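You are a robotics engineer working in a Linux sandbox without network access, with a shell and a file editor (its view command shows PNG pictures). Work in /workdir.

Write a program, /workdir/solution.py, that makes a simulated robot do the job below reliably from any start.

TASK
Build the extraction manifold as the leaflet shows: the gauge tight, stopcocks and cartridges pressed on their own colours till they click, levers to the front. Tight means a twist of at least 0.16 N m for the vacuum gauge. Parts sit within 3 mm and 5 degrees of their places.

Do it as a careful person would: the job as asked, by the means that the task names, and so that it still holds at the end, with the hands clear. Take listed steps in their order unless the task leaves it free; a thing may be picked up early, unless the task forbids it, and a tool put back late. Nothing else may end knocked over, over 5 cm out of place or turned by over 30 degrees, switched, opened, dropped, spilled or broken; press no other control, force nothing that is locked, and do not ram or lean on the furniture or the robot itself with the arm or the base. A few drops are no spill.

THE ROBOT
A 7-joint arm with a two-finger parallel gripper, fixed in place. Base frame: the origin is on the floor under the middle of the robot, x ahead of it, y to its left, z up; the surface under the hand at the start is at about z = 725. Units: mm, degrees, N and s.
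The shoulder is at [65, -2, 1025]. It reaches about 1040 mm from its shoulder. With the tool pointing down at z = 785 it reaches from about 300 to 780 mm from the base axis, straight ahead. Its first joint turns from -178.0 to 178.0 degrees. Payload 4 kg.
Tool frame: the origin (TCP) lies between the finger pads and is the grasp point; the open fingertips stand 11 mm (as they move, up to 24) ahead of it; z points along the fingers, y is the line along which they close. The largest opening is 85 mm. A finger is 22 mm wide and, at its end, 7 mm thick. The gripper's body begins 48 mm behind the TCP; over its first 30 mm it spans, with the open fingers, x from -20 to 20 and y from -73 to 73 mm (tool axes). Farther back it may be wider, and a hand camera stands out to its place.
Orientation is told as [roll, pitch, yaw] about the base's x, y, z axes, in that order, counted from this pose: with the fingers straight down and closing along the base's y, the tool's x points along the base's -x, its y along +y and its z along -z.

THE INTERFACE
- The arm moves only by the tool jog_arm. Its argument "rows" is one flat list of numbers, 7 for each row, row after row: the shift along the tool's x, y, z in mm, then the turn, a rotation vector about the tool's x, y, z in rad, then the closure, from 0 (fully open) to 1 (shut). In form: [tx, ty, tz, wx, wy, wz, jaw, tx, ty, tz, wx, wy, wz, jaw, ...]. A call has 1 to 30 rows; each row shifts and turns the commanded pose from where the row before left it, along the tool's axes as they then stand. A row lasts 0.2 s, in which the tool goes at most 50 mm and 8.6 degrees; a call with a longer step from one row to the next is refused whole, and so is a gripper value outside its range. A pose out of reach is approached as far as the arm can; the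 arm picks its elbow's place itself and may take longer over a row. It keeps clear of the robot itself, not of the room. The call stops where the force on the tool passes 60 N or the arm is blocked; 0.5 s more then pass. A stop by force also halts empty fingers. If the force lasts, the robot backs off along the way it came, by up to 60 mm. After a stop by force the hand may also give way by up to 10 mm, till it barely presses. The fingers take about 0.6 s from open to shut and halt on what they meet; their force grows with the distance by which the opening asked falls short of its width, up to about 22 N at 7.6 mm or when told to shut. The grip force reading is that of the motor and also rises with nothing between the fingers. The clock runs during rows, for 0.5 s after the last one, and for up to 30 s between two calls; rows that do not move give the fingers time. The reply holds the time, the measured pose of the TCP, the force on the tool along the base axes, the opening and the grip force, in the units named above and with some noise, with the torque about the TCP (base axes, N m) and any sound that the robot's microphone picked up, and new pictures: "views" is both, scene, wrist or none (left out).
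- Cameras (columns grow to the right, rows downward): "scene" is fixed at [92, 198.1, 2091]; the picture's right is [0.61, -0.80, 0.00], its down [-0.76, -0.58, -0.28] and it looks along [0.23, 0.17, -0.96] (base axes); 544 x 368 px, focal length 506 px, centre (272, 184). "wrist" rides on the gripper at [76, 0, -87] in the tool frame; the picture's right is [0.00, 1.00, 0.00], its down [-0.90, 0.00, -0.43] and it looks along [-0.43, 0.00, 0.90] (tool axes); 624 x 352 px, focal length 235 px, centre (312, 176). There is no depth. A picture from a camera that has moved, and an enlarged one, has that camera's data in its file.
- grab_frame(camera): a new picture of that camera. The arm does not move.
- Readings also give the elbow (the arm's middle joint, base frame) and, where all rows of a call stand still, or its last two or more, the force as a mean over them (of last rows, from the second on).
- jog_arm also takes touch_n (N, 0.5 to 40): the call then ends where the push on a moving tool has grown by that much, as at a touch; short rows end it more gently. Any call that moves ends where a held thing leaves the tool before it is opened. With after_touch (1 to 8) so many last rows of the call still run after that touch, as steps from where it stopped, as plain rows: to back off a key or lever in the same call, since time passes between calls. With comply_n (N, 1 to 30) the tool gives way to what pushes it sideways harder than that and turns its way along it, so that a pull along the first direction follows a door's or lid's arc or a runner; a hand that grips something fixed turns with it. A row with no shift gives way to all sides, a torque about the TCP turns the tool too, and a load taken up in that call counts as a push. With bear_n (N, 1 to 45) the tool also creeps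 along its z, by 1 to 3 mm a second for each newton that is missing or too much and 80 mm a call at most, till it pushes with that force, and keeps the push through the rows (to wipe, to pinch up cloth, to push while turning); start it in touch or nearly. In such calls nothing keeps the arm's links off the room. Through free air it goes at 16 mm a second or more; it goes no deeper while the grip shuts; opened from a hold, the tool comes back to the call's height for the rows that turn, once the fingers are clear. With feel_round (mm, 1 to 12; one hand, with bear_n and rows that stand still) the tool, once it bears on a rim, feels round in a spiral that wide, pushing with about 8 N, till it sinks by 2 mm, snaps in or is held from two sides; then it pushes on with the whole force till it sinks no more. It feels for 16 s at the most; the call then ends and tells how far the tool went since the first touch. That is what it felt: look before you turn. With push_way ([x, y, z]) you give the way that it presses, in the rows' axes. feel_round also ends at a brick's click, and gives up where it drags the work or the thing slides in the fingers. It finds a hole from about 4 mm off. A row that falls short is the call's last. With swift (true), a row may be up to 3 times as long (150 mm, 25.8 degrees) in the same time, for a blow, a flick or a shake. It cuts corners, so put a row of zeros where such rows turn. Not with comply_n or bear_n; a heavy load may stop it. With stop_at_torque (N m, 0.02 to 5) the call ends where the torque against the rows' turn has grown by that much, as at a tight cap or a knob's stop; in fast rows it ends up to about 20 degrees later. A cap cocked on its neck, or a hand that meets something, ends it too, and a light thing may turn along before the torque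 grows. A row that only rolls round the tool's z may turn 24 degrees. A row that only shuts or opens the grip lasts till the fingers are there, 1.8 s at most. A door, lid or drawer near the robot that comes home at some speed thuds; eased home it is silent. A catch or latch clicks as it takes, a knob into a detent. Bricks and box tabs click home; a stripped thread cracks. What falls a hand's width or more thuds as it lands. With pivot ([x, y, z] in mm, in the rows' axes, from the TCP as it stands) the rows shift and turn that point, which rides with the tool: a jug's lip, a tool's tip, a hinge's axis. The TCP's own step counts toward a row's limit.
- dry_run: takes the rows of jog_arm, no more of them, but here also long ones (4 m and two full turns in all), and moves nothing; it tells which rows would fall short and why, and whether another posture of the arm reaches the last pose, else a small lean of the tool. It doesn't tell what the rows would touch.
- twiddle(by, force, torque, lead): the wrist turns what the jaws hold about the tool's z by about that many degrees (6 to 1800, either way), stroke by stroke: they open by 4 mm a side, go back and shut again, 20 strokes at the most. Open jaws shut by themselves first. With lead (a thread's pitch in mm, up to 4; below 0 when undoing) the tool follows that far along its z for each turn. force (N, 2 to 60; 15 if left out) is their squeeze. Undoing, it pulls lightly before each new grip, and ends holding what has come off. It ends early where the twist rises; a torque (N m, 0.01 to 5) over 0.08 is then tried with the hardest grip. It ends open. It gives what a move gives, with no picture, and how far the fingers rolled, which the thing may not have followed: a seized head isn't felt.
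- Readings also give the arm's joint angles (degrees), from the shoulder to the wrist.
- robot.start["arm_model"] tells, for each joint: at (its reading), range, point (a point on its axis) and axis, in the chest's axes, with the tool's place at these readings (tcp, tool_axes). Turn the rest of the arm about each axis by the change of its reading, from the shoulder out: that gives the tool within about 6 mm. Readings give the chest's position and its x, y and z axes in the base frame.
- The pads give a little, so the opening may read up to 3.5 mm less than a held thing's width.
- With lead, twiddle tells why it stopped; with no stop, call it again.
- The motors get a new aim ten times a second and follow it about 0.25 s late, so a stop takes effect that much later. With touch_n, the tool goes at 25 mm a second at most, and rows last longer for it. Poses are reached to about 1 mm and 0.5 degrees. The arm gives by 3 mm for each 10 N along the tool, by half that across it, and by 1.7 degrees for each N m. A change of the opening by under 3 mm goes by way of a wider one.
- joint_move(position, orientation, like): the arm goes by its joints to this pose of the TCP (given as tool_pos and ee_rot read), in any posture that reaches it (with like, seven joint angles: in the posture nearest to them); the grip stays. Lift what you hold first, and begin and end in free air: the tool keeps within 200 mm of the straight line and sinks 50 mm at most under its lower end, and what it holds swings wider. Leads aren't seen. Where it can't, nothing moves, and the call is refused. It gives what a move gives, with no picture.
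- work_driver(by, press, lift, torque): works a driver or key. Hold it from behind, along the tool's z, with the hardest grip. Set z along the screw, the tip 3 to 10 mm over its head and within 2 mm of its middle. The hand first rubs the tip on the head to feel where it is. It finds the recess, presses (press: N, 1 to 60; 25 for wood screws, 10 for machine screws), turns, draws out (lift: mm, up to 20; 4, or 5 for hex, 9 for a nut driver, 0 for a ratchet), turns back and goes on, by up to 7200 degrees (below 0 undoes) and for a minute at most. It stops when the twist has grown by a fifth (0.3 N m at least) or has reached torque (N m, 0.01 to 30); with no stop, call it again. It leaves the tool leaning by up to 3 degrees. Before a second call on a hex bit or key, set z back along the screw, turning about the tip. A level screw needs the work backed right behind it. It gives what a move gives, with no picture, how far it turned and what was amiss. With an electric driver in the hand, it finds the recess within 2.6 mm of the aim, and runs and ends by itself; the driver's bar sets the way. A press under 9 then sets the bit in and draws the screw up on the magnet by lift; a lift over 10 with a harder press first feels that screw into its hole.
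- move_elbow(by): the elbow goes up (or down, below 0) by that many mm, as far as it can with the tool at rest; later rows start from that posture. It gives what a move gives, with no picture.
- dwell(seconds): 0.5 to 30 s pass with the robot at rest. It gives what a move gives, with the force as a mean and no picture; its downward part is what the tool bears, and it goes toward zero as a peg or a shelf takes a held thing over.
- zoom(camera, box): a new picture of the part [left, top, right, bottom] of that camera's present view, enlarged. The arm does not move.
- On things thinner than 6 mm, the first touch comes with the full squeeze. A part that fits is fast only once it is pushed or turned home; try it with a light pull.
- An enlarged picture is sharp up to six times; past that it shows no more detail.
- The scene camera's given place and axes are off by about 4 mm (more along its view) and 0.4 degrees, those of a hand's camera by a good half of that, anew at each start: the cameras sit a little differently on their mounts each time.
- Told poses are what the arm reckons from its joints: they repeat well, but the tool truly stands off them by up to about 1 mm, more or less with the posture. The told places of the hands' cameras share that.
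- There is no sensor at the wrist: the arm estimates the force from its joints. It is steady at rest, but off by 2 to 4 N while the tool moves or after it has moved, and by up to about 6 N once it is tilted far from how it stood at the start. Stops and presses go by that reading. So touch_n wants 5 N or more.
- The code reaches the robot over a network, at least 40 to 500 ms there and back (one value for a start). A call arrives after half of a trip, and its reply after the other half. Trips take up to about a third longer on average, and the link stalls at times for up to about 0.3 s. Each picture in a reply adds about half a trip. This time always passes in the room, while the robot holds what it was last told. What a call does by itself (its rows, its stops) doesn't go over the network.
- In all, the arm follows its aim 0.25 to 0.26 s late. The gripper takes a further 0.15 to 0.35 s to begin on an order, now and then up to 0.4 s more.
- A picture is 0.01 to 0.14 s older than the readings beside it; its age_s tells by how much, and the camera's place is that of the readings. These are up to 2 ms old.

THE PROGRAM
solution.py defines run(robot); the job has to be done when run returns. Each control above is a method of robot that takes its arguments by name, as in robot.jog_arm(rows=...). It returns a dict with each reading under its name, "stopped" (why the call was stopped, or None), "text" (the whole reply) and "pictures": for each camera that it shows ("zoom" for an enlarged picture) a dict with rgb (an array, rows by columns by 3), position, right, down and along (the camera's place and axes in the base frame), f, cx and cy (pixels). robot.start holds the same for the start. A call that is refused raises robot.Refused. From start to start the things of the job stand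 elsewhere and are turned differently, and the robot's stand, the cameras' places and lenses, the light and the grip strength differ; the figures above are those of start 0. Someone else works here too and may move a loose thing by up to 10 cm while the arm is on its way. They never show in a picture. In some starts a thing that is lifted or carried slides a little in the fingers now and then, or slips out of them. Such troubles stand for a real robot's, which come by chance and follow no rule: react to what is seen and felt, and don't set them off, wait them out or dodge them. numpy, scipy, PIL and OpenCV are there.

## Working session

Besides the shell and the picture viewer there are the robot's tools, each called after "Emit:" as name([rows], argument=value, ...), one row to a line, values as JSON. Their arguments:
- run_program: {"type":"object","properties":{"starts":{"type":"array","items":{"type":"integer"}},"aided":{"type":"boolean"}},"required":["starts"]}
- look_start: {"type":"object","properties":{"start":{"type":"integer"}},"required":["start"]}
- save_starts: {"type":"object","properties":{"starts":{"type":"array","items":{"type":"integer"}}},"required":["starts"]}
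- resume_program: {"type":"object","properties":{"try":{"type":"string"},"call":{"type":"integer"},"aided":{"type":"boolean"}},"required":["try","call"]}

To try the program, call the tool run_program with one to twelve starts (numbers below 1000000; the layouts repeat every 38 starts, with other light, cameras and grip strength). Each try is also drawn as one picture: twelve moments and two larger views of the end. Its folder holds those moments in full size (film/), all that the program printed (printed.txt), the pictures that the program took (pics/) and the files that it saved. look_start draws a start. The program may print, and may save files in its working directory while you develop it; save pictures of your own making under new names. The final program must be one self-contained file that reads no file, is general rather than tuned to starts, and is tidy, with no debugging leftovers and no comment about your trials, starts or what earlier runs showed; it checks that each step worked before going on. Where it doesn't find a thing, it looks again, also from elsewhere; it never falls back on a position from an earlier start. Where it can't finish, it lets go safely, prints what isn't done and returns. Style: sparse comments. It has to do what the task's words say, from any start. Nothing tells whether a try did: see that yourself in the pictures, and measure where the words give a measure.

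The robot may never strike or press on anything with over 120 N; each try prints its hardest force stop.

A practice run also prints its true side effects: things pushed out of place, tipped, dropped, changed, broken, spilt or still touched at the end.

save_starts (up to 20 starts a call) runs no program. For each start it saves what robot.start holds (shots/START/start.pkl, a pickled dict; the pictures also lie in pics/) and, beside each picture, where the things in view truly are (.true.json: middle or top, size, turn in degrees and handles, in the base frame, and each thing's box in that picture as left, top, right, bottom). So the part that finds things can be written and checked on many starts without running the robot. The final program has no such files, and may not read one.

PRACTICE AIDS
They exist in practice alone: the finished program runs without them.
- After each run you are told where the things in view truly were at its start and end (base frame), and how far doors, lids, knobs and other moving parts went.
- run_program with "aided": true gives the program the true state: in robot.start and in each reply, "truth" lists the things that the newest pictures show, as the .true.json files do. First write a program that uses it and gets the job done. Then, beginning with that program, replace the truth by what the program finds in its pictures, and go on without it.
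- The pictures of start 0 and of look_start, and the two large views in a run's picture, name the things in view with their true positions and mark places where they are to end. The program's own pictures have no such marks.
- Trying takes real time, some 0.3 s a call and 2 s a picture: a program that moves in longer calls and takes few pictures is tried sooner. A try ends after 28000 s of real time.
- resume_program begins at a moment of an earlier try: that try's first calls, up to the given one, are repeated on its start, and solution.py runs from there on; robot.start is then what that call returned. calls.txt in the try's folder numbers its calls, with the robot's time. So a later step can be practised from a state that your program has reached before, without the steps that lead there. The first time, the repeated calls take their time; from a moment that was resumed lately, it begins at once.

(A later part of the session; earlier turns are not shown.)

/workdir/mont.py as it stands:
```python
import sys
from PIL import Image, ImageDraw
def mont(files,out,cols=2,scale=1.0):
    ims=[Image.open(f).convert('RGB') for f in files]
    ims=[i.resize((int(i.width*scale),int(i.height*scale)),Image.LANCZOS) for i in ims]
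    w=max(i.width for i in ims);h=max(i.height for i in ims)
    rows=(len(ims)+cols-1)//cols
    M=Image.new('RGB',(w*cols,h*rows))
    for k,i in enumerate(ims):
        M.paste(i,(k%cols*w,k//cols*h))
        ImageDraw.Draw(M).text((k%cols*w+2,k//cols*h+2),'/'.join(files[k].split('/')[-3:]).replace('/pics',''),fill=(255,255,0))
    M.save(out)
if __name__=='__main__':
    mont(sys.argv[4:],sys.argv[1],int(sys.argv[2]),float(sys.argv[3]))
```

View /workdir/tmp/a.png

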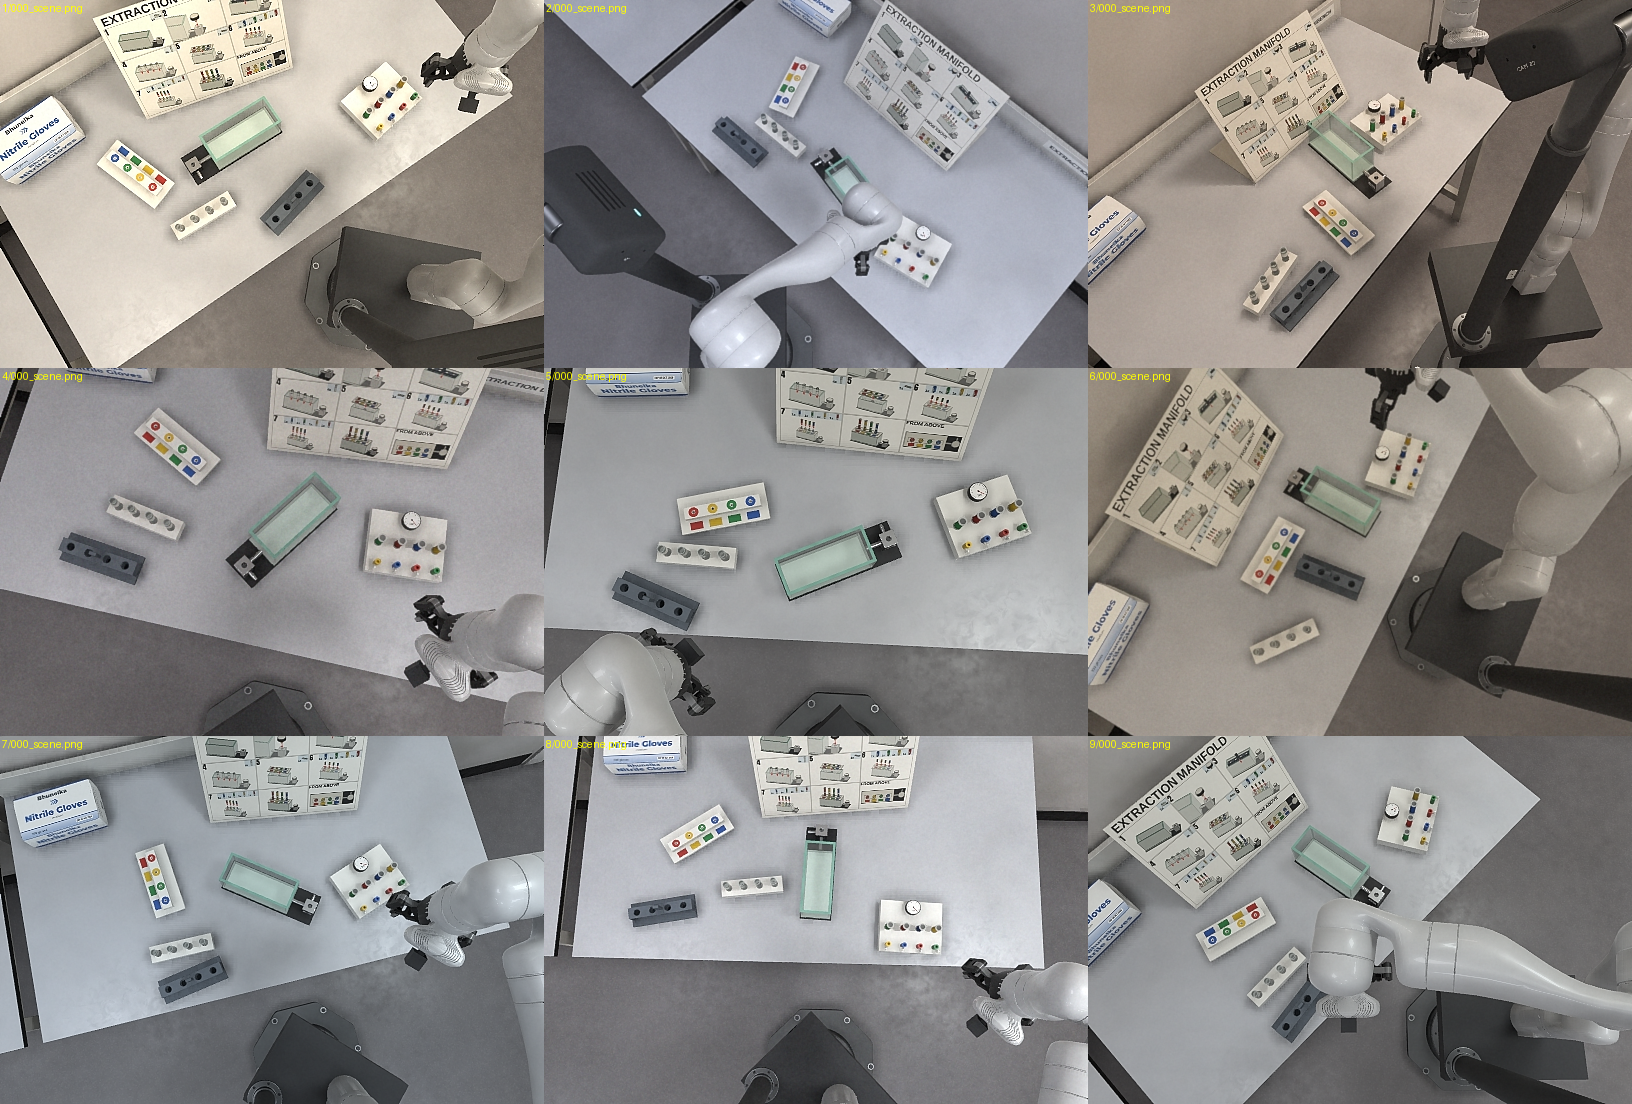

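View /workdir/tmp/b.png

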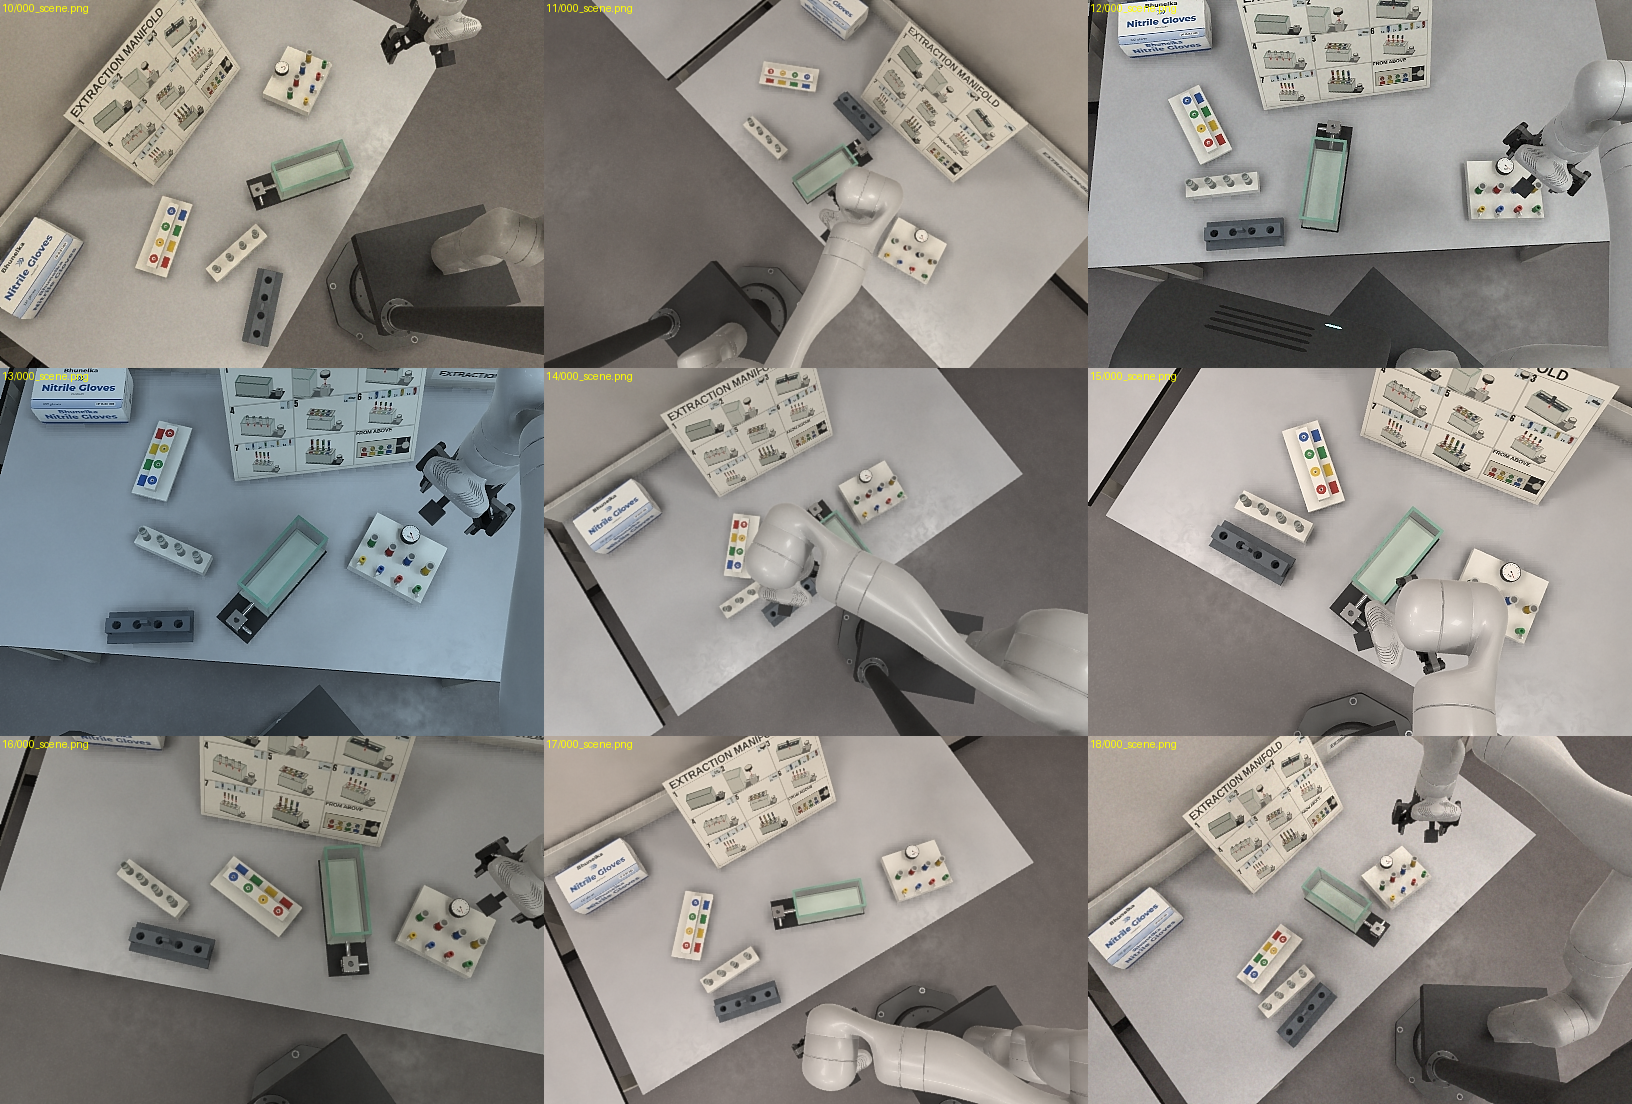

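```bash
cd /workdir; cat > solution.py <<'E'
import numpy as np, time
from scipy.spatial.transform import Rotation as Rot
R0=np.diag([-1.,1,-1])
def RT(yaw,pitch=0,roll=0): return Rot.from_euler('xyz',[roll,pitch,yaw],degrees=True).as_matrix()@R0
class A:
    def __init__(s,robot):
        s.r=robot; s.last=robot.start; s.jaw=0
    def pose(s):
        e=s.last['ee_rot']; return np.array(s.last['tool_pos']),RT(e[2],e[1],e[0])
    def go(s,p,R,step=45,**kw):
        p0,Ra=s.pose(); p=np.array(p,float)
        w=Rot.from_matrix(Ra.T@R).as_rotvec()
        n=int(max(1,np.ceil(np.linalg.norm(p-p0)/step),np.ceil(np.degrees(np.linalg.norm(w))/8)))
        rows=[];Rc=Ra
        for i in range(n):
            rows+=list(Rc.T@(p-p0)/n)+list(w/n)+[s.jaw]; Rc=Rc@Rot.from_rotvec(w/n).as_matrix()
        t=time.time()
        s.last=s.r.jog_arm(rows=[float(x) for x in rows],**kw)
        print('go',p,n,round(time.time()-t,2),s.last['text'].replace('\n',' | '))
        return s.last
def run(robot):
    a=A(robot)
    T={t['name']:t for t in robot.start['truth']}
    def look(pt,yaw,d,pitch=0,zoom=None):
        R=RT(yaw,pitch)
        along=R@np.array([-.43,0,.903]); cam=np.array(pt)-d*along
        p=cam-R@np.array([76,0,-87])
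        a.go(p,R,views='wrist')
        if zoom:
            w=312/zoom;h=176/zoom
            robot.zoom(camera='wrist',box=[312-w,176-h,312+w,176+h])
    def up():
        p,R=a.pose(); a.go([p[0],p[1],980],R)
    c=T['grey tube rack']['centre']
    look([c[0],c[1],770],25,220,25,2); up()
    look([c[0],c[1],760],25,220,-20,2); up()
    tubes=[t for t in robot.start['truth'] if 'collection' in t['name']]
    c=np.mean([t['centre'] for t in tubes],0)
    look([c[0],c[1],770],30,220,25,2); up()
    look([c[0],c[1],760],30,240,-15,2); up()
    c=T['manifold lid']['centre']
    look([c[0],c[1],740],30,240,25,2); up()
    look([c[0],c[1],740],30,280,-15,2); up()
    c=T['vacuum tank']['centre']
    look([c[0],c[1],770],20,260,25,2); up()
    look([c[0],c[1],770],20,280,-15,2); up()
    c=T['red cartridge']['centre']
    look([c[0],c[1],770],0,220,25,2); up()
    look([c[0],c[1],770],0,220,-15,2); up()
    c=T['yellow stopcock']['centre']
    look([c[0],c[1],762],-40,170,-25,5); up()
    look([c[0],c[1],762],-40,170,25,5); up()
    print(a.last.keys())
E
```

```text
(no output)
```

Emit:
run_program(starts=[5], aided=true)

```text
start 5: the program ran to its end; ended at 58 s after 36 calls; force stops 0; side effects: none; picture: runs/003_start5/film.png
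truly, at the start (base frame, mm): vacuum tank middle [368.0, 447.0, 771.0], turned -21.0 degrees; grey tube rack middle [17.0, 647.0, 760.0], turned -65.0 degrees; collection tube middle [104.0, 706.0, 763.0], turned -47.0 degrees; collection tube middle [132.0, 676.0, 763.0], turned -47.0 degrees; collection tube middle [161.0, 645.0, 763.0], turned -47.0 degrees; collection tube middle [190.0, 614.0, 763.0], turned -47.0 degrees; manifold lid middle [257.0, 704.0, 739.0], turned -31.0 degrees; red stopcock middle [663.0, 246.0, 762.0], turned -9.0 degrees; red cartridge middle [645.0, 312.0, 763.0], turned -24.0 degrees; yellow stopcock middle [583.0, 281.0, 762.0], turned -44.0 degrees; yellow cartridge middle [721.0, 278.0, 763.0], turned -24.0 degrees; green stopcock middle [703.0, 229.0, 762.0], turned 6.0 degrees; green cartridge middle [606.0, 328.0, 763.0], turned -24.0 degrees; blue stopcock middle [623.0, 264.0, 762.0], turned -34.0 degrees; blue cartridge middle [683.0, 295.0, 763.0], turned -24.0 degrees; vacuum gauge middle [686.0, 352.0, 760.0], turned -24.0 degrees
truly, at the end (base frame, mm): vacuum tank middle [368.0, 447.0, 771.0], turned -21.0 degrees; grey tube rack middle [17.0, 647.0, 760.0], turned -65.0 degrees; collection tube middle [104.0, 706.0, 763.0], turned -47.0 degrees; collection tube middle [132.0, 676.0, 763.0], turned -47.0 degrees; collection tube middle [161.0, 645.0, 763.0], turned -47.0 degrees; collection tube middle [190.0, 614.0, 763.0], turned -47.0 degrees; manifold lid middle [257.0, 704.0, 739.0], turned -31.0 degrees; red stopcock middle [663.0, 246.0, 762.0], turned -9.0 degrees; red cartridge middle [645.0, 312.0, 763.0], turned -24.0 degrees; yellow stopcock middle [583.0, 281.0, 762.0], turned -44.0 degrees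; yellow cartridge middle [721.0, 278.0, 763.0], turned -24.0 degrees; green stopcock middle [703.0, 229.0, 762.0], turned 6.0 degrees; green cartridge middle [606.0, 328.0, 763.0], turned -24.0 degrees; blue stopcock middle [623.0, 264.0, 762.0], turned -34.0 degrees; blue cartridge middle [683.0, 295.0, 763.0], turned -24.0 degrees; vacuum gauge middle [686.0, 352.0, 760.0], turned -24.0 degrees
: [0.2, -14.7, 0.1] | force: [0.2, 1.8, -0.3] | moment: [-0.27, -0.01, -0.06] | gripper_width: 85.0 | grip_force: 0.0 | joint angles: [21.9, 38.9, -23.8, 68.1, 26.3, 65.6, 131.9] | elbow: [305.8, 92.0, 1354.1] | joints allow a turn about the tool's z of: [350.0, -50.0] | chest position: [-0.2, -0.1, 1024.8] | chest axes: [[1.0, 0.0, 0.0], [0.0, 1.0, 0.0], [0.0, 0.0, 1.0]]
go [563.48115081 297.37825915 823.50412387] 6 2.04 clock: 52.1 | tool_pos: [564.6, 297.8, 822.7] | ee_rot: [0.0, -25.5, -40.0] | force: [0.2, 2.0, 1.2] | moment: [-0.08, 0.18, -0.13] | gripper_width: 85.0 | grip_force: 0.0 | joint angles: [42.1, 48.5, -2.4, 81.4, 35.1, 52.7, 74.0] | elbow: [297.1, 207.1, 1304.0] | joints allow a turn about the tool's z of: [320.0, -120.0] | chest position: [-0.2, -0.1, 1024.8] | chest axes: [[1.0, 0.0, 0.0], [0.0, 1.0, 0.0], [0.0, 0.0, 1.0]]
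go [564.6 297.8 980. ] 4 1.0 clock: 54.5 | tool_pos: [564.5, 297.1, 979.3] | ee_rot: [0.3, -25.4, -40.3] | force: [-0.8, 3.1, -1.7] | moment: [-0.31, -0.15, 0.03] | gripper_width: 85.0 | grip_force: 0.1 | joint angles: [40.0, 37.8, -6.3, 70.7, 30.8, 71.8, 85.0] | elbow: [261.0, 161.0, 1358.0] | joints allow a turn about the tool's z of: [320.0, -100.0] | chest position: [-0.2, -0.1, 1024.8] | chest axes: [[1.0, 0.0, 0.0], [0.0, 1.0, 0.0], [0.0, 0.0, 1.0]]
go [606.54562704 261.24287303 821.05293796] 7 1.68 clock: 56.5 | tool_pos: [606.0, 262.0, 821.8] | ee_rot: [0.1, 25.2, -39.6] | force: [-0.9, 2.2, -1.5] | moment: [-0.3, -0.15, -0.13] | gripper_width: 85.0 | grip_force: 0.0 | joint angles: [7.5, 65.7, -23.7, 46.3, -0.1, 83.0, 120.1] | elbow: [439.9, 44.0, 1199.9] | joints allow a turn about the tool's z of: [320.0, -60.0] | chest position: [-0.2, -0.1, 1024.8] | chest axes: [[1.0, -0.0001, 0.0], [0.0001, 1.0, 0.0], [0.0, 0.0, 1.0]]
go [606. 262. 980.] 4 0.68 clock: 58.2 | tool_pos: [606.5, 261.8, 979.4] | ee_rot: [0.0, 24.9, -39.8] | force: [-0.5, 2.7, -0.8] | moment: [-0.37, -0.1, 0.12] | gripper_width: 85.0 | grip_force: 0.0 | joint angles: [9.9, 59.6, -24.8, 29.3, -1.2, 104.5, 114.9] | elbow: [416.9, 55.9, 1240.0] | joints allow a turn about the tool's z of: [300.0, -60.0] | chest position: [-0.2, -0.1, 1024.8] | chest axes: [[1.0, 0.0, -0.0001], [0.0, 1.0, 0.0], [0.0001, 0.0, 1.0]]
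dict_keys(['stopped', 'text', 'clock', 'tool_pos', 'ee_rot', 'force', 'moment', 'gripper_width', 'grip_force', 'joint angles', 'elbow', "joints allow a turn about the tool's z of", 'chest position', 'chest axes', 'truth', 'pictures'])
```

```bash
cd /workdir; cut -c1-330 runs/003_start5/printed.txt | head -8; ls runs/003_start5/pics; cat runs/003_start5/calls.txt | head -5 | cut -c1-300; python3 mont.py tmp/a.png 3 1 runs/003_start5/pics/*_zoom.png
```

```text
go [ 44.49033649 659.81895443 879.05902717] 6 1.59 clock: 2.7 | tool_pos: [44.3, 659.8, 880.4] | ee_rot: [0.0, 24.8, 24.8] | force: [1.6, 0.0, -0.2] | moment: [0.13, -0.02, 0.06] | gripper_width: 85.0 | grip_force: 0.0 | joint angles: [81.4, 77.9, -11.8, 3.9, -10.6, 110.8, 116.9] | elbow: [127.2, 406.1, 1114.2] | joints allow a 
go [ 44.3 659.8 980. ] 3 2.01 clock: 7.6 | tool_pos: [44.8, 657.3, 900.2] | ee_rot: [0.3, 25.1, 24.7] | force: [2.1, -0.1, -1.8] | moment: [-0.1, 0.4, -0.09] | gripper_width: 85.0 | grip_force: 0.0 | joint angles: [81.4, 77.7, -22.7, 1.2, -0.4, 113.4, 115.8] | elbow: [127.0, 405.0, 1116.9] | out of reach, approached as far as th
go [-33.45257023 623.47358013 858.56450337] 6 2.32 clock: 10.6 | tool_pos: [-33.4, 623.3, 858.6] | ee_rot: [0.0, -20.0, 25.1] | force: [-1.6, 0.8, 0.1] | moment: [-0.17, -0.19, -0.07] | gripper_width: 85.0 | grip_force: 0.1 | joint angles: [106.6, 51.2, -2.9, 65.2, 24.9, 63.5, 85.5] | elbow: [-28.9, 315.0, 1289.1] | joints allow
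go [-33.4 623.3 980. ] 3 0.7 clock: 12.8 | tool_pos: [-34.9, 623.0, 979.1] | ee_rot: [0.0, -20.1, 25.2] | force: [1.1, 3.0, -0.4] | moment: [-0.48, 0.16, -0.16] | gripper_width: 85.0 | grip_force: 0.1 | joint angles: [106.1, 45.4, -5.1, 54.1, 24.1, 79.5, 91.4] | elbow: [-18.0, 289.1, 1321.0] | joints allow a turn about the tool'
go [173.01848196 675.41611513 879.05902717] 6 2.11 clock: 15.7 | tool_pos: [125.8, 662.8, 903.4] | ee_rot: [-0.2, 14.3, 28.8] | force: [2.4, 2.3, -2.2] | moment: [-0.45, 0.25, 0.05] | gripper_width: 85.0 | grip_force: 0.2 | joint angles: [78.9, 75.3, -16.9, 2.3, 5.0, 111.4, 125.7] | elbow: [144.1, 398.0, 1133.1] | out of reach, 
go [125.8 662.8 980. ] 2 2.68 clock: 21.9 | tool_pos: [124.6, 659.7, 920.7] | ee_rot: [-0.1, 14.1, 28.8] | force: [0.5, 2.9, -2.8] | moment: [-0.45, -0.02, -0.1] | gripper_width: 85.0 | grip_force: 0.0 | joint angles: [79.2, 74.2, -12.4, 1.2, 0.6, 113.2, 125.5] | elbow: [141.1, 395.8, 1139.9] | out of reach, approached as far as
go [ 94.92081398 630.3264055  878.26002016] 4 2.37 clock: 24.6 | tool_pos: [95.6, 630.1, 878.1] | ee_rot: [0.0, -14.8, 30.2] | force: [1.1, 1.4, -1.8] | moment: [-0.29, 0.02, -0.06] | gripper_width: 85.0 | grip_force: 0.1 | joint angles: [92.0, 47.0, -2.1, 68.4, 17.3, 58.9, 108.6] | elbow: [53.9, 307.1, 1312.0] | joints allow a 
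go [ 95.6 630.1 980. ] 3 0.71 clock: 26.0 | tool_pos: [95.2, 630.0, 981.0] | ee_rot: [0.1, -14.8, 30.2] | force: [2.1, 2.3, -3.5] | moment: [-0.21, 0.16, -0.04] | gripper_width: 85.0 | grip_force: 0.0 | joint angles: [91.9, 42.1, -2.6, 58.4, 15.6, 73.3, 112.8] | elbow: [56.1, 282.1, 1336.9] | joints allow a turn about the tool's
000_scene.json
000_scene.png
000_wrist.json
000_wrist.png
001_wrist.json
001_wrist.png
002_zoom.json
002_zoom.png
005_wrist.json
005_wrist.png
006_zoom.json
006_zoom.png
009_wrist.json
009_wrist.png
010_zoom.json
010_zoom.png
013_wrist.json
013_wrist.png
014_zoom.json
014_zoom.png
016_wrist.json
016_wrist.png
018_zoom.json
018_zoom.png
020_wrist.json
020_wrist.png
021_zoom.json
021_zoom.png
023_wrist.json
023_wrist.png
025_zoom.json
025_zoom.png
027_wrist.json
027_wrist.png
028_zoom.json
028_zoom.png
030_wrist.json
030_wrist.png
032_zoom.json
032_zoom.png
034_wrist.json
034_wrist.png
035_zoom.json
035_zoom.png
038_wrist.json
038_wrist.png
039_zoom.json
039_zoom.png
041_wrist.json
041_wrist.png
043_zoom.json
043_zoom.png
1 2.7 s jog_arm
2 2.9 s zoom
3 7.6 s jog_arm
4 10.6 s jog_arm
5 10.7 s zoom
```

View /workdir/tmp/a.png

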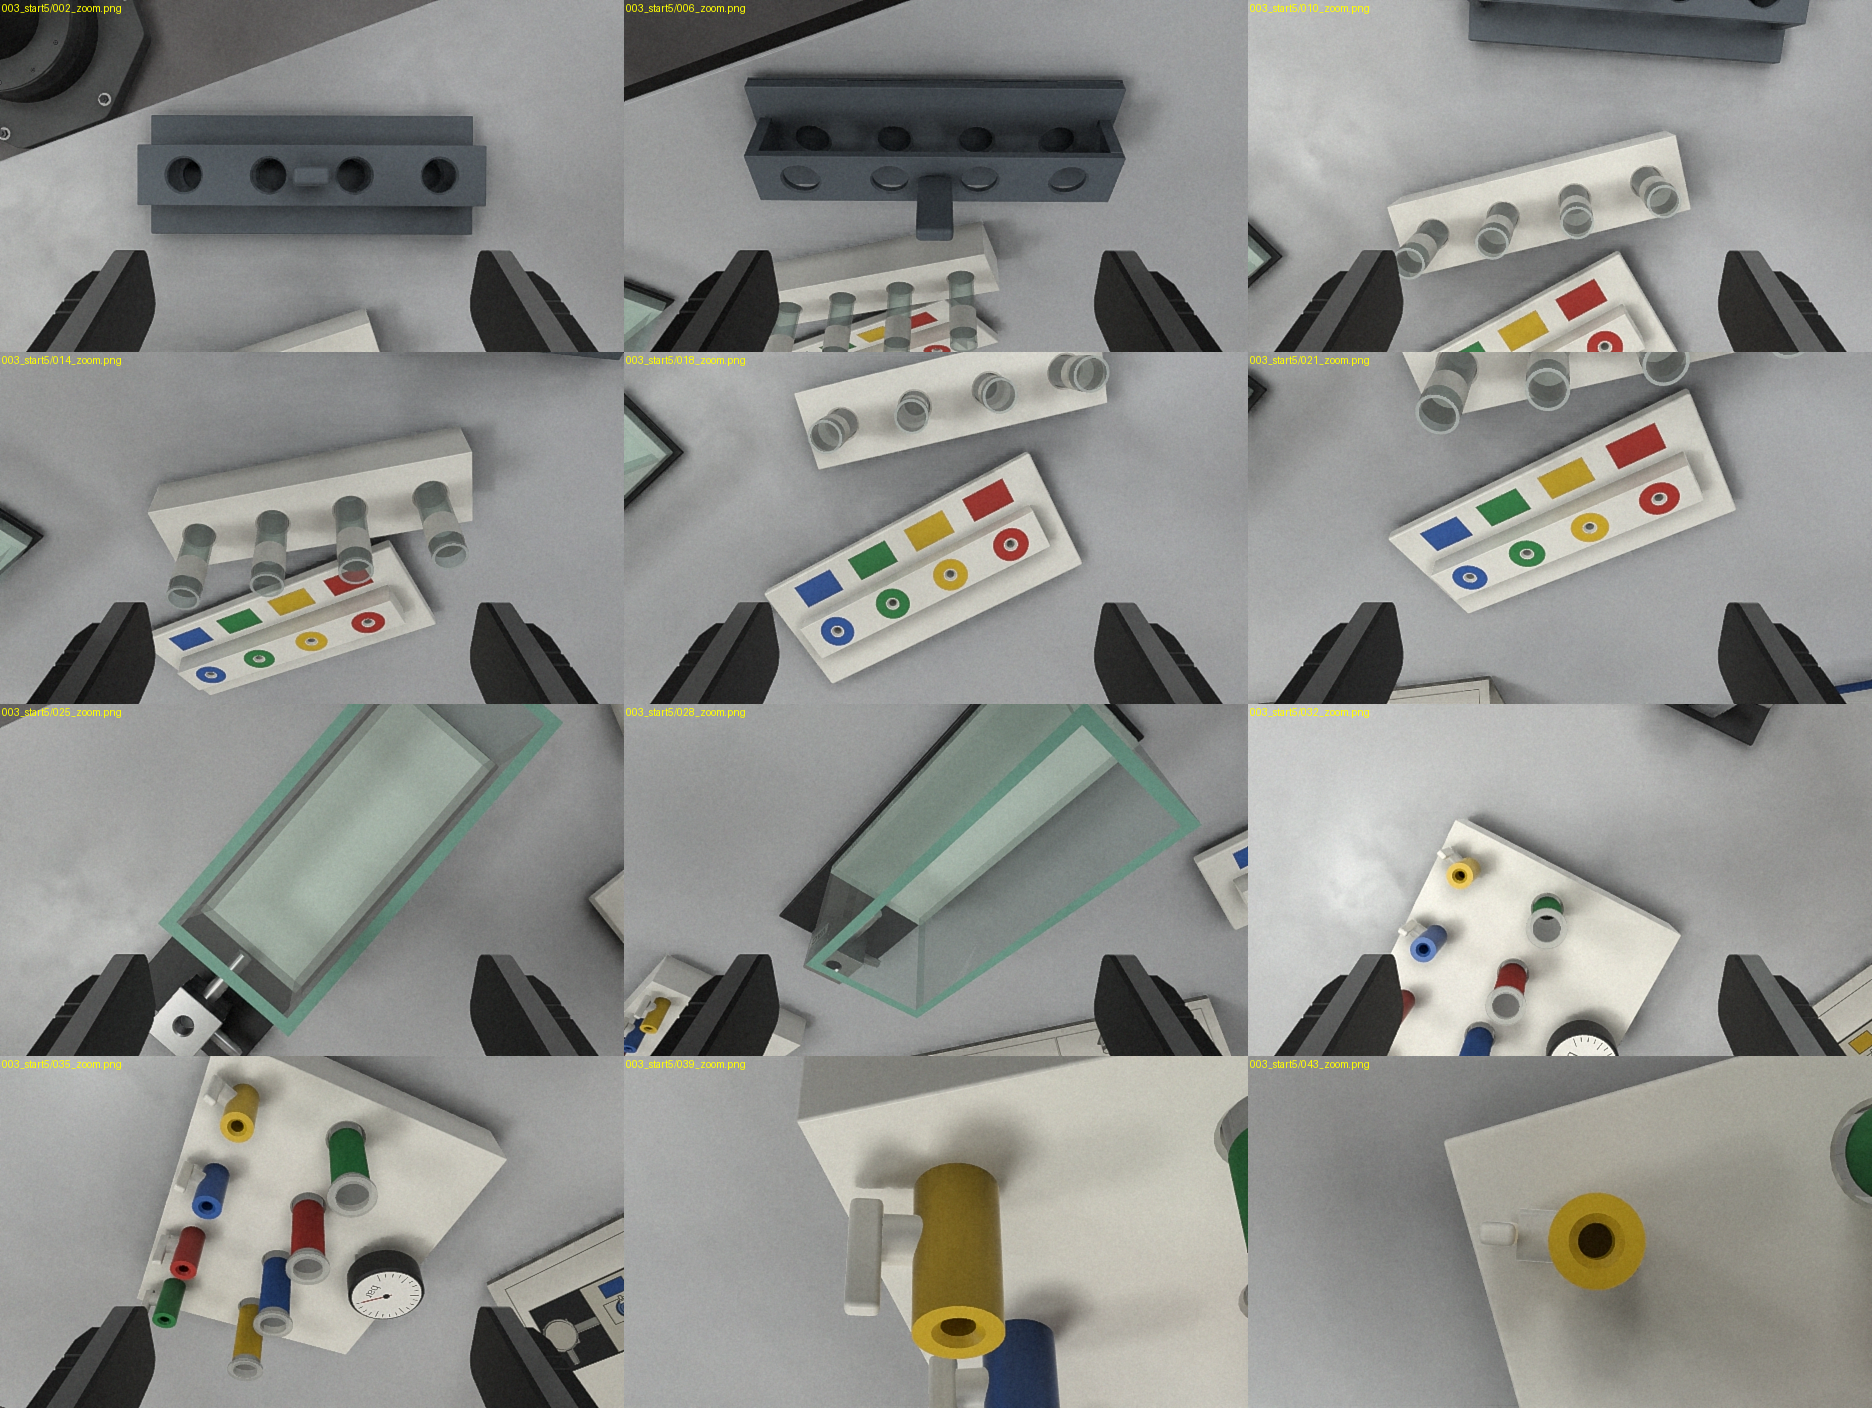

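View /workdir/runs/003_start5/film.png

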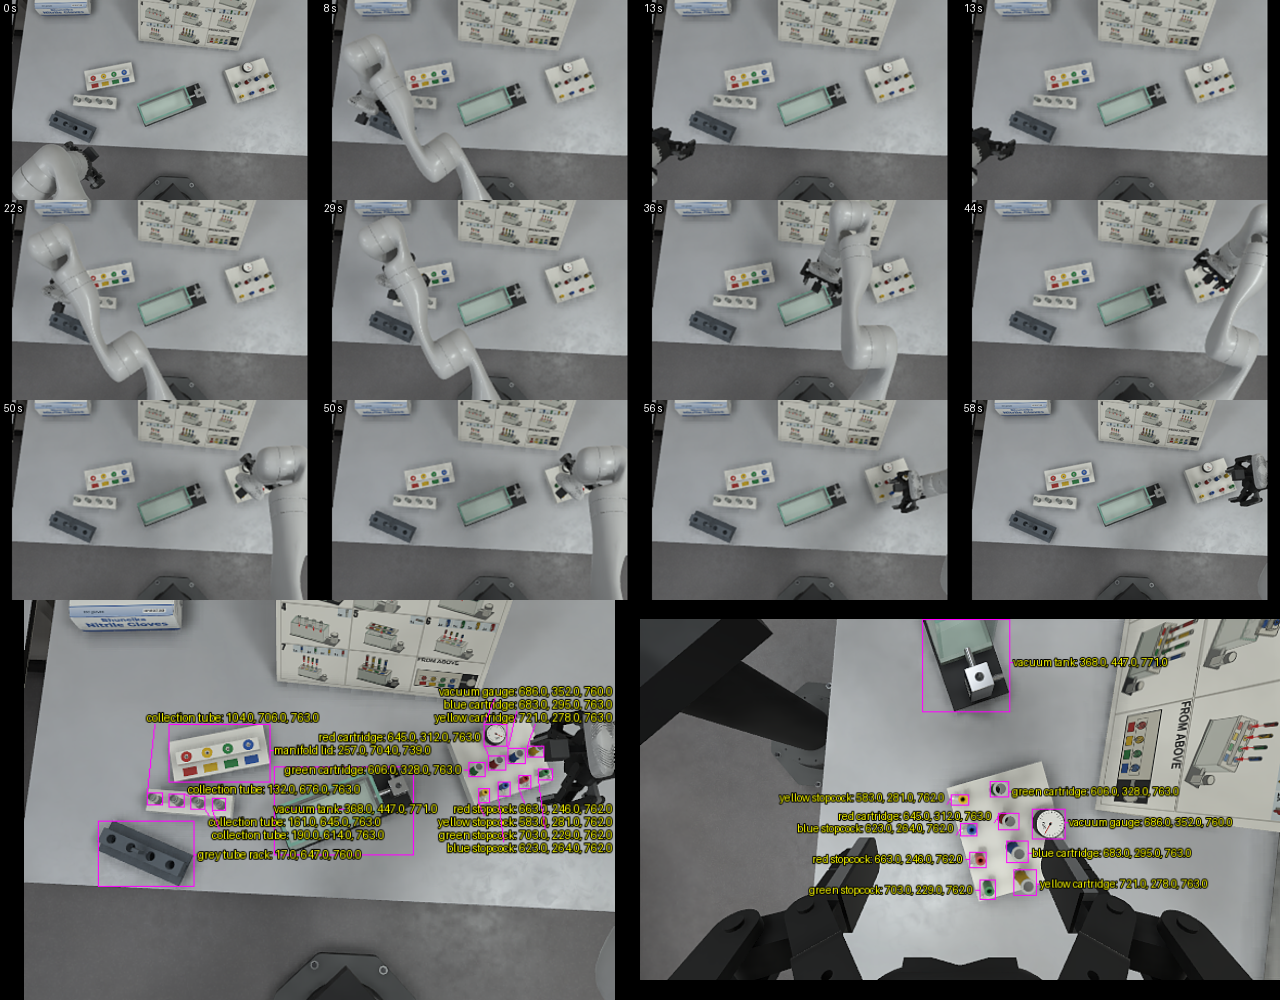

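```bash
cd /workdir; cat > geo.py <<'E'
import json, numpy as np, cv2
from PIL import Image
from scipy.spatial.transform import Rotation as Rot
from scipy.optimize import least_squares
from scipy import ndimage as ndi
def load(path):
    d=json.load(open(path[:-4]+'.json')); d['rgb']=np.array(Image.open(path).convert('RGB')); return d
class Cam:
    def __init__(s,d,off=np.zeros(6)):
        A=np.array([d['right'],d['down'],d['along']],float).T
        u,_,v=np.linalg.svd(A); A=u@v
        s.p=np.array(d['position'],float)+A@off[:3]; s.A=A@Rot.from_rotvec(np.radians(off[3:])).as_matrix()
        s.f=d['f']; s.c=np.array([d['cx'],d['cy']])-.5; s.rgb=d['rgb']
    def proj(s,P):
        q=(np.asarray(P)-s.p)@s.A; return s.f*q[...,:2]/q[...,2:]+s.c
    def ray(s,uv):
        uv=np.asarray(uv,float); q=(uv-s.c)/s.f; return np.concatenate([q,np.ones(q.shape[:-1]+(1,))],-1)@s.A.T
    def at(s,uv,z):
        r=s.ray(uv); return s.p+r*((z-s.p[2])/r[...,2:])
def Rz(a): return Rot.from_euler('z',a,degrees=True).as_matrix()
def ortho(cam,c,yaw,z,w,h,res):
    X,Y=np.meshgrid(np.arange(-w/2,w/2,res),-np.arange(-h/2,h/2,res))
    P=np.stack([X,Y,0*X],-1)@Rz(yaw).T+[c[0],c[1],z]
    uv=cam.proj(P).astype(np.float32)
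    return cv2.remap(cam.rgb,uv[...,0],uv[...,1],cv2.INTER_CUBIC)
def tri(obs):
    M=np.zeros((3,3));b=np.zeros(3)
    for c,uv in obs:
        r=c.ray(uv);r/=np.linalg.norm(r);Q=np.eye(3)-np.outer(r,r);M+=Q;b+=Q@c.p
    return np.linalg.solve(M,b)
E
cat > tmp/t.py <<'E'
import sys; sys.path.insert(0,'.')
from geo import *
np.set_printoptions(precision=1,suppress=True)
names=['002','006','010','014','018','021','025','028','032','035','039','043']
C={n:Cam(load(f'runs/003_start5/pics/{n}_zoom.png')) for n in names}
def o(x,y):
    k=int(y//352)*3+int(x//624); return C[names[k]],(x%624,y%352)
def T(name,c,yaw,*pts):
    P=tri([o(*p) for p in pts]); print(name,(P-[c[0],c[1],725])@Rz(yaw))
r=((17,647),-65)
T('rack base',*r,(152,116),(746,85)); T('rack base',*r,(472,116),(1125,88))
T('rack top',*r,(138,145),(745,156)); T('rack top',*r,(486,146),(1125,158)); T('rack top',*r,(138,204),(761,199))
T('hole',*r,(183,175),(800,178));T('hole',*r,(268,175),(889,178))
l=((257,704),-31)
T('lid',*l,(765,594),(1389,539));T('lid',*l,(1029,452),(1690,394));T('lid',*l,(1082,563),(1735,510))
T('disc',*l,(837,631),(1470,577));T('disc',*l,(1010,544),(1659,498));T('bar',*l,(1031,508),(1687,464));T('bar',*l,(799,625),(1431,567))
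T('patch',*l,(818,588),(1446,534));T('patch',*l,(988,499),(1636,445))
t=((368,447),-21)
T('rim',*t,(159,922),(806,967));T('rim',*t,(289,1036),(917,1018));T('rim',*t,(563,722),(1200,824));T('hole',*t,(183,1025),(833,966))
s=((146.75,660.25),-47)
T('stand',*s,(1388,207),(148,513),(795,394));T('stand',*s,(1676,136),(471,452));T('stand',*s,(1690,208),(472,514),(1107,402))
T('tube',*s,(1576,222),(356,570),(997,393))
y=((663.75,303.25),-24)
T('tray',*y,(1456,820),(797,1121),(1444,1140));T('tray',*y,(1681,935),(506,1160))
T('cock',*y,(1459,875),(237,1126),(958,1332),(1597,1241));T('cart',*y,(1547,928),(352,1196))
E
python3 tmp/t.py
```

```text
rack base [ 87.4 -32.4   9.5]
rack base [-86.7 -31.8  10.4]
rack top [ 84.5 -15.   38.5]
rack top [-84.  -14.   38.3]
rack top [84.9 13.6 38.4]
hole [63.1 -0.4 37.8]
hole [21.8 -0.3 37.6]
lid [ 95.4 -42.3  15.6]
lid [-96.2 -44.2  18.9]
lid [-95.6  38.1  16.8]
disc [62.5 -1.3 28.9]
disc [-61.8  -1.9  29.5]
bar [-82.2 -18.1  33.7]
bar [ 87.4 -12.5  17.9]
patch [ 61.8 -29.4  16.9]
patch [-62.3 -29.2  15.7]
rim [ 61.1 -39.4  95.5]
rim [61.5 39.  93.6]
rim [-127.2   38.1   93.1]
hole [110.6  -0.4  43.7]
stand [ 83.1 -21.   25.9]
stand [-82.4 -21.5  26.6]
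stand [-84.   22.6  20.3]
tube [-19.9  -0.6  70.8]
tray [-83.2 -66.5  29.6]
tray [-83.9  70.9  30. ]
cock [-63.  -49.1  54.9]
cart [-63.3  -1.2  72.6]
```

```bash
cd /workdir; cat > base.py <<'E'
import numpy as np, time
from scipy.spatial.transform import Rotation as Rot
np.set_printoptions(precision=2,suppress=True)
R0=np.diag([-1.,1,-1])
def RT(yaw,pitch=0,roll=0): return Rot.from_euler('xyz',[roll,pitch,yaw],degrees=True).as_matrix()@R0
def short(t): return ' | '.join(l for l in t.split('\n') if not l.startswith(('chest','elbow')))
class A:
    def __init__(s,robot):
        s.r=robot; s.last=robot.start; s.jaw=0
    def pose(s):
        e=s.last['ee_rot']; return np.array(s.last['tool_pos']),RT(e[2],e[1],e[0])
    def call(s,name,tag='',**kw):
        t=time.time()
        s.last=getattr(s.r,name)(**kw)
        print(name,tag,round(time.time()-t,2),s.last['stopped'],short(s.last['text']))
        return s.last
    def go(s,p,R,step=45,**kw):
        p0,Ra=s.pose(); p=np.array(p,float)
        w=Rot.from_matrix(Ra.T@R).as_rotvec()
        n=int(max(1,np.ceil(np.linalg.norm(p-p0)/step),np.ceil(np.degrees(np.linalg.norm(w))/8)))
        rows=[];Rc=Ra
        for i in range(n):
            rows+=list(Rc.T@(p-p0)/n)+list(w/n)+[s.jaw]; Rc=Rc@Rot.from_rotvec(w/n).as_matrix()
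        return s.call('jog_arm',p,rows=[float(x) for x in rows],**kw)
    def grip(s,w):
        s.jaw=float(np.clip(1-w/85,0,1))
        return s.call('jog_arm',f'grip {w}',rows=[0,0,0,0,0,0,s.jaw]*2)
    def zoom(s,cam,pt,z):
        if cam=='wrist':
            p,R=s.pose(); c=p+R@[76,0,-87]; A_=R@np.array([[0,1,0],[-.903,0,-.43],[-.43,0,.903]]).T; f,cx,cy=234.6,312,176
        else:
            d=s.r.start['pictures']['scene']; c=d['position'];A_=np.array([d['right'],d['down'],d['along']]).T;f,cx,cy=d['f'],d['cx'],d['cy']
        q=(np.array(pt)-c)@A_; u=f*q[0]/q[2]+cx;v=f*q[1]/q[2]+cy; w=cx/z;h=cy/z
        u=np.clip(u,w,2*cx-w);v=np.clip(v,h,2*cy-h)
        return s.r.zoom(camera=cam,box=[float(x) for x in (u-w,v-h,u+w,v+h)])
    def look(s,pt,yaw,d,pitch=0,zoom=2):
        R=RT(yaw,pitch)
        along=R@np.array([-.3,0,.954]); cam=np.array(pt)-d*along
        s.go(cam-R@np.array([76,0,-87]),R)
        return s.zoom('wrist',pt,zoom)
E
cat base.py > solution.py; cat >> solution.py <<'E'
def run(robot):
    a=A(robot)
    T={t['name']:t for t in robot.start['truth']}
    a.go([300,400,950],RT(-60))
    for r in [[0,0,0]]*2+[[1,0,0]]*3+[[-1,0,0]]*3+[[0,.3,0]]*3+[[0,0,20],[0,0,-20]]*2+[[0,0,0]]:
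        a.call('jog_arm',r,rows=r+[0,0,0,0])
    c=T['vacuum tank']['centre']
    for yaw in (-111,-200,-291,-200,-111,-20): a.look([c[0],c[1],790],yaw,260,0,2)
    b=[368+110.6*np.cos(np.radians(21)),447-110.6*np.sin(np.radians(21)),765]
    for yaw in (-111,-200,-291,-200): a.look(b,yaw,190,0,4)
    a.go([300,500,950],RT(-120))
    c=T['manifold lid']['centre']
    for yaw in (-121,-200,-40,50): a.look([c[0],c[1],745],yaw,210,-5*np.cos(np.radians(yaw-70)),2)
    tubes=[t for t in robot.start['truth'] if 'collection' in t['name']]
    c=np.mean([t['centre'] for t in tubes],0)
    for yaw in (43,-47,-137): a.look([c[0],c[1],775],yaw,190,0,2)
    c=T['grey tube rack']['centre']
    for yaw in (-155,-65,25): a.look([c[0],c[1],765],yaw,200,0,2)
    a.go([300,500,950],RT(-60))
    c=[663.75,303.25]
    for yaw in (-204,-114,-24): a.look([c[0],c[1],770],yaw,230,0,1.8)
    def show(name,c,yaw,ztip,w,wopen):
        R=RT(yaw); a.go([c[0],c[1],900],R); a.grip(wopen)
        a.go([c[0],c[1],ztip+24+35],R);a.go([c[0],c[1],ztip+24+35],R)
        a.zoom('wrist',[c[0],c[1],ztip+20],3)
        a.go([c[0],c[1],ztip+24],R,step=10); a.grip(0)
        a.zoom('wrist',[c[0],c[1],ztip+5],3)
        a.go([c[0],c[1],ztip+64],R,step=10);a.go([c[0],c[1],900],R)
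        a.zoom('wrist',[c[0],c[1],900-20],3)
        a.go([420,330,1000],R)
        a.go([420,400,1250],RT(-30,-85))
        p,Rr=a.pose(); a.zoom('scene',p+Rr@[0,0,35],4 if w<100 else 2)
        a.go([420,330,1000],R);a.go([c[0],c[1],900],R);a.go([c[0],c[1],ztip+64],R);a.go([c[0],c[1],ztip+64],R)
        a.go([c[0],c[1],ztip+23],R,step=5,touch_n=8); a.grip(wopen); a.go([c[0],c[1],900],R)
    show('gauge',T['vacuum gauge']['centre'],-24,764,40,60)
    show('cock',T['yellow stopcock']['centre']+4.5*np.array([np.sin(np.radians(44)),np.cos(np.radians(44)),0]),-134,765,13,30)
    show('cart',T['green cartridge']['centre'],-24,780,19,34)
    show('tube',[190,614],-47,780,16,32)
E
```

```text
(no output)
```

```bash
cd /workdir; cat > tmp/s.py <<'E'
import json,pickle,numpy as np,sys
sys.path.insert(0,'.')
from geo import *
np.set_printoptions(precision=1,suppress=True,linewidth=200)
acc={}
for s in range(20):
    L=json.load(open(f'shots/{s}/pics/000_scene.true.json'))['things']
    T={t['name']:t for t in L}
    c=np.mean([t['centre'] for t in L if 'cartridge' in t['name']],0); y=T['vacuum gauge']['yaw']
    for t in L:
        if any(k in t['name'] for k in('cock','cart','gauge')): acc.setdefault(t['name'],[]).append(list((t['centre']-c)@Rz(y))+[t['yaw']-y])
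    def d(t):
        v=np.array(t['centre'][:2])-[60,0]; return f"{np.hypot(*v):.0f}/{(t['yaw']-np.degrees(np.arctan2(v[1],v[0]))+180)%360-180:.0f}"
    print(s,'tank',d(T['vacuum tank']),'rack',d(T['grey tube rack']),'lid',d(T['manifold lid']),'gauge',d(T['vacuum gauge']),'tubes',[d(t) for t in L if 'collection' in t['name']],d(T['yellow cartridge']))
for k,v in acc.items(): print(k,np.mean(v,0),np.std(v,0))
E
python3 tmp/s.py
```

```text
0 tank 557/10 rack 546/-118 lid 689/-63 gauge 584/-62 tubes ['759/-117', '740/-114', '723/-111', '708/-108'] 570/-54
1 tank 605/69 rack 386/78 lid 788/-16 gauge 529/-61 tubes ['624/-136', '595/-134', '567/-130', '541/-127'] 517/-52
2 tank 538/66 rack 614/-136 lid 804/164 gauge 577/-66 tubes ['669/-128', '644/-125', '620/-122', '599/-119'] 560/-58
3 tank 567/173 rack 537/-134 lid 489/151 gauge 654/-78 tubes ['651/-125', '629/-122', '608/-118', '589/-115'] 619/-72
4 tank 577/132 rack 662/-147 lid 823/-148 gauge 657/-74 tubes ['736/-142', '704/-140', '671/-137', '641/-135'] 626/-67
5 tank 543/-76 rack 648/-159 lid 731/-105 gauge 718/-53 tubes ['707/-133', '680/-131', '653/-128', '628/-125'] 717/-47
6 tank 460/3 rack 390/164 lid 546/-107 gauge 450/-54 tubes ['572/-171', '530/-170', '490/-169', '449/-168'] 452/-43
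7 tank 562/-133 rack 493/-121 lid 749/158 gauge 600/-51 tubes ['607/-131', '581/-128', '556/-124', '534/-121'] 604/-43
8 tank 614/-9 rack 698/56 lid 827/-86 gauge 544/-72 tubes ['638/-112', '623/-109', '611/-105', '601/-101'] 518/-63
9 tank 602/-177 rack 565/-124 lid 782/49 gauge 643/-46 tubes ['677/-128', '652/-125', '629/-122', '607/-119'] 653/-39
10 tank 425/47 rack 484/63 lid 723/-103 gauge 662/-64 tubes ['581/-141', '549/-138', '518/-135', '490/-131'] 646/-57
11 tank 601/-25 rack 808/-109 lid 864/-89 gauge 649/-57 tubes ['672/-131', '644/-128', '619/-125', '596/-122'] 642/-50
12 tank 481/-31 rack 488/-139 lid 767/-13 gauge 499/-63 tubes ['648/-135', '619/-132', '592/-129', '567/-126'] 485/-54
13 tank 468/120 rack 539/-139 lid 846/136 gauge 556/-106 tubes ['692/-153', '654/-151', '617/-149', '582/-147'] 489/-100
14 tank 425/-5 rack 448/55 lid 653/110 gauge 544/-82 tubes ['621/-136', '591/-133', '563/-130', '538/-126'] 504/-74
15 tank 545/142 rack 647/-143 lid 795/8 gauge 607/-88 tubes ['747/-138', '716/-136', '687/-134', '658/-131'] 559/-81
16 tank 492/180 rack 590/-147 lid 581/29 gauge 537/-96 tubes ['776/-167', '734/-166', '694/-166', '653/-165'] 480/-89
17 tank 579/51 rack 641/-152 lid 861/-76 gauge 560/-87 tubes ['751/-133', '723/-131', '697/-128', '672/-125'] 513/-80
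18 tank 544/-178 rack 537/-127 lid 676/70 gauge 570/-84 tubes ['641/-132', '615/-129', '589/-126', '565/-122'] 527/-76
19 tank 610/113 rack 637/-134 lid 867/-82 gauge 643/-81 tubes ['763/-141', '731/-139', '699/-137', '670/-134'] 604/-74
red stopcock [ 22.2 -52.7  -1.   15. ] [0.4 0.3 0.  0. ]
red cartridge [-20.9   0.1   0.    0. ] [0.3 0.2 0.  0. ]
yellow stopcock [-64.6 -52.4  -1.  -20. ] [0.4 0.5 0.  0. ]
yellow cartridge [62.9 -0.1  0.   0. ] [0.3 0.2 0.  0. ]
green stopcock [ 65.4 -52.2  -1.   30. ] [0.4 0.4 0.  0. ]
green cartridge [-62.9   0.    0.    0. ] [0.2 0.4 0.  0. ]
blue stopcock [-21.8 -52.7  -1.  -10. ] [0.3 0.4 0.  0. ]
blue cartridge [20.9 -0.   0.   0. ] [0.3 0.2 0.  0. ]
vacuum gauge [ 0.1 54.1 -3.   0. ] [0.3 0.3 0.  0. ]
```

```bash
cd /workdir; sed -i 's/c\[1\],900/c[1],862/g' solution.py
```

```text
(no output)
```

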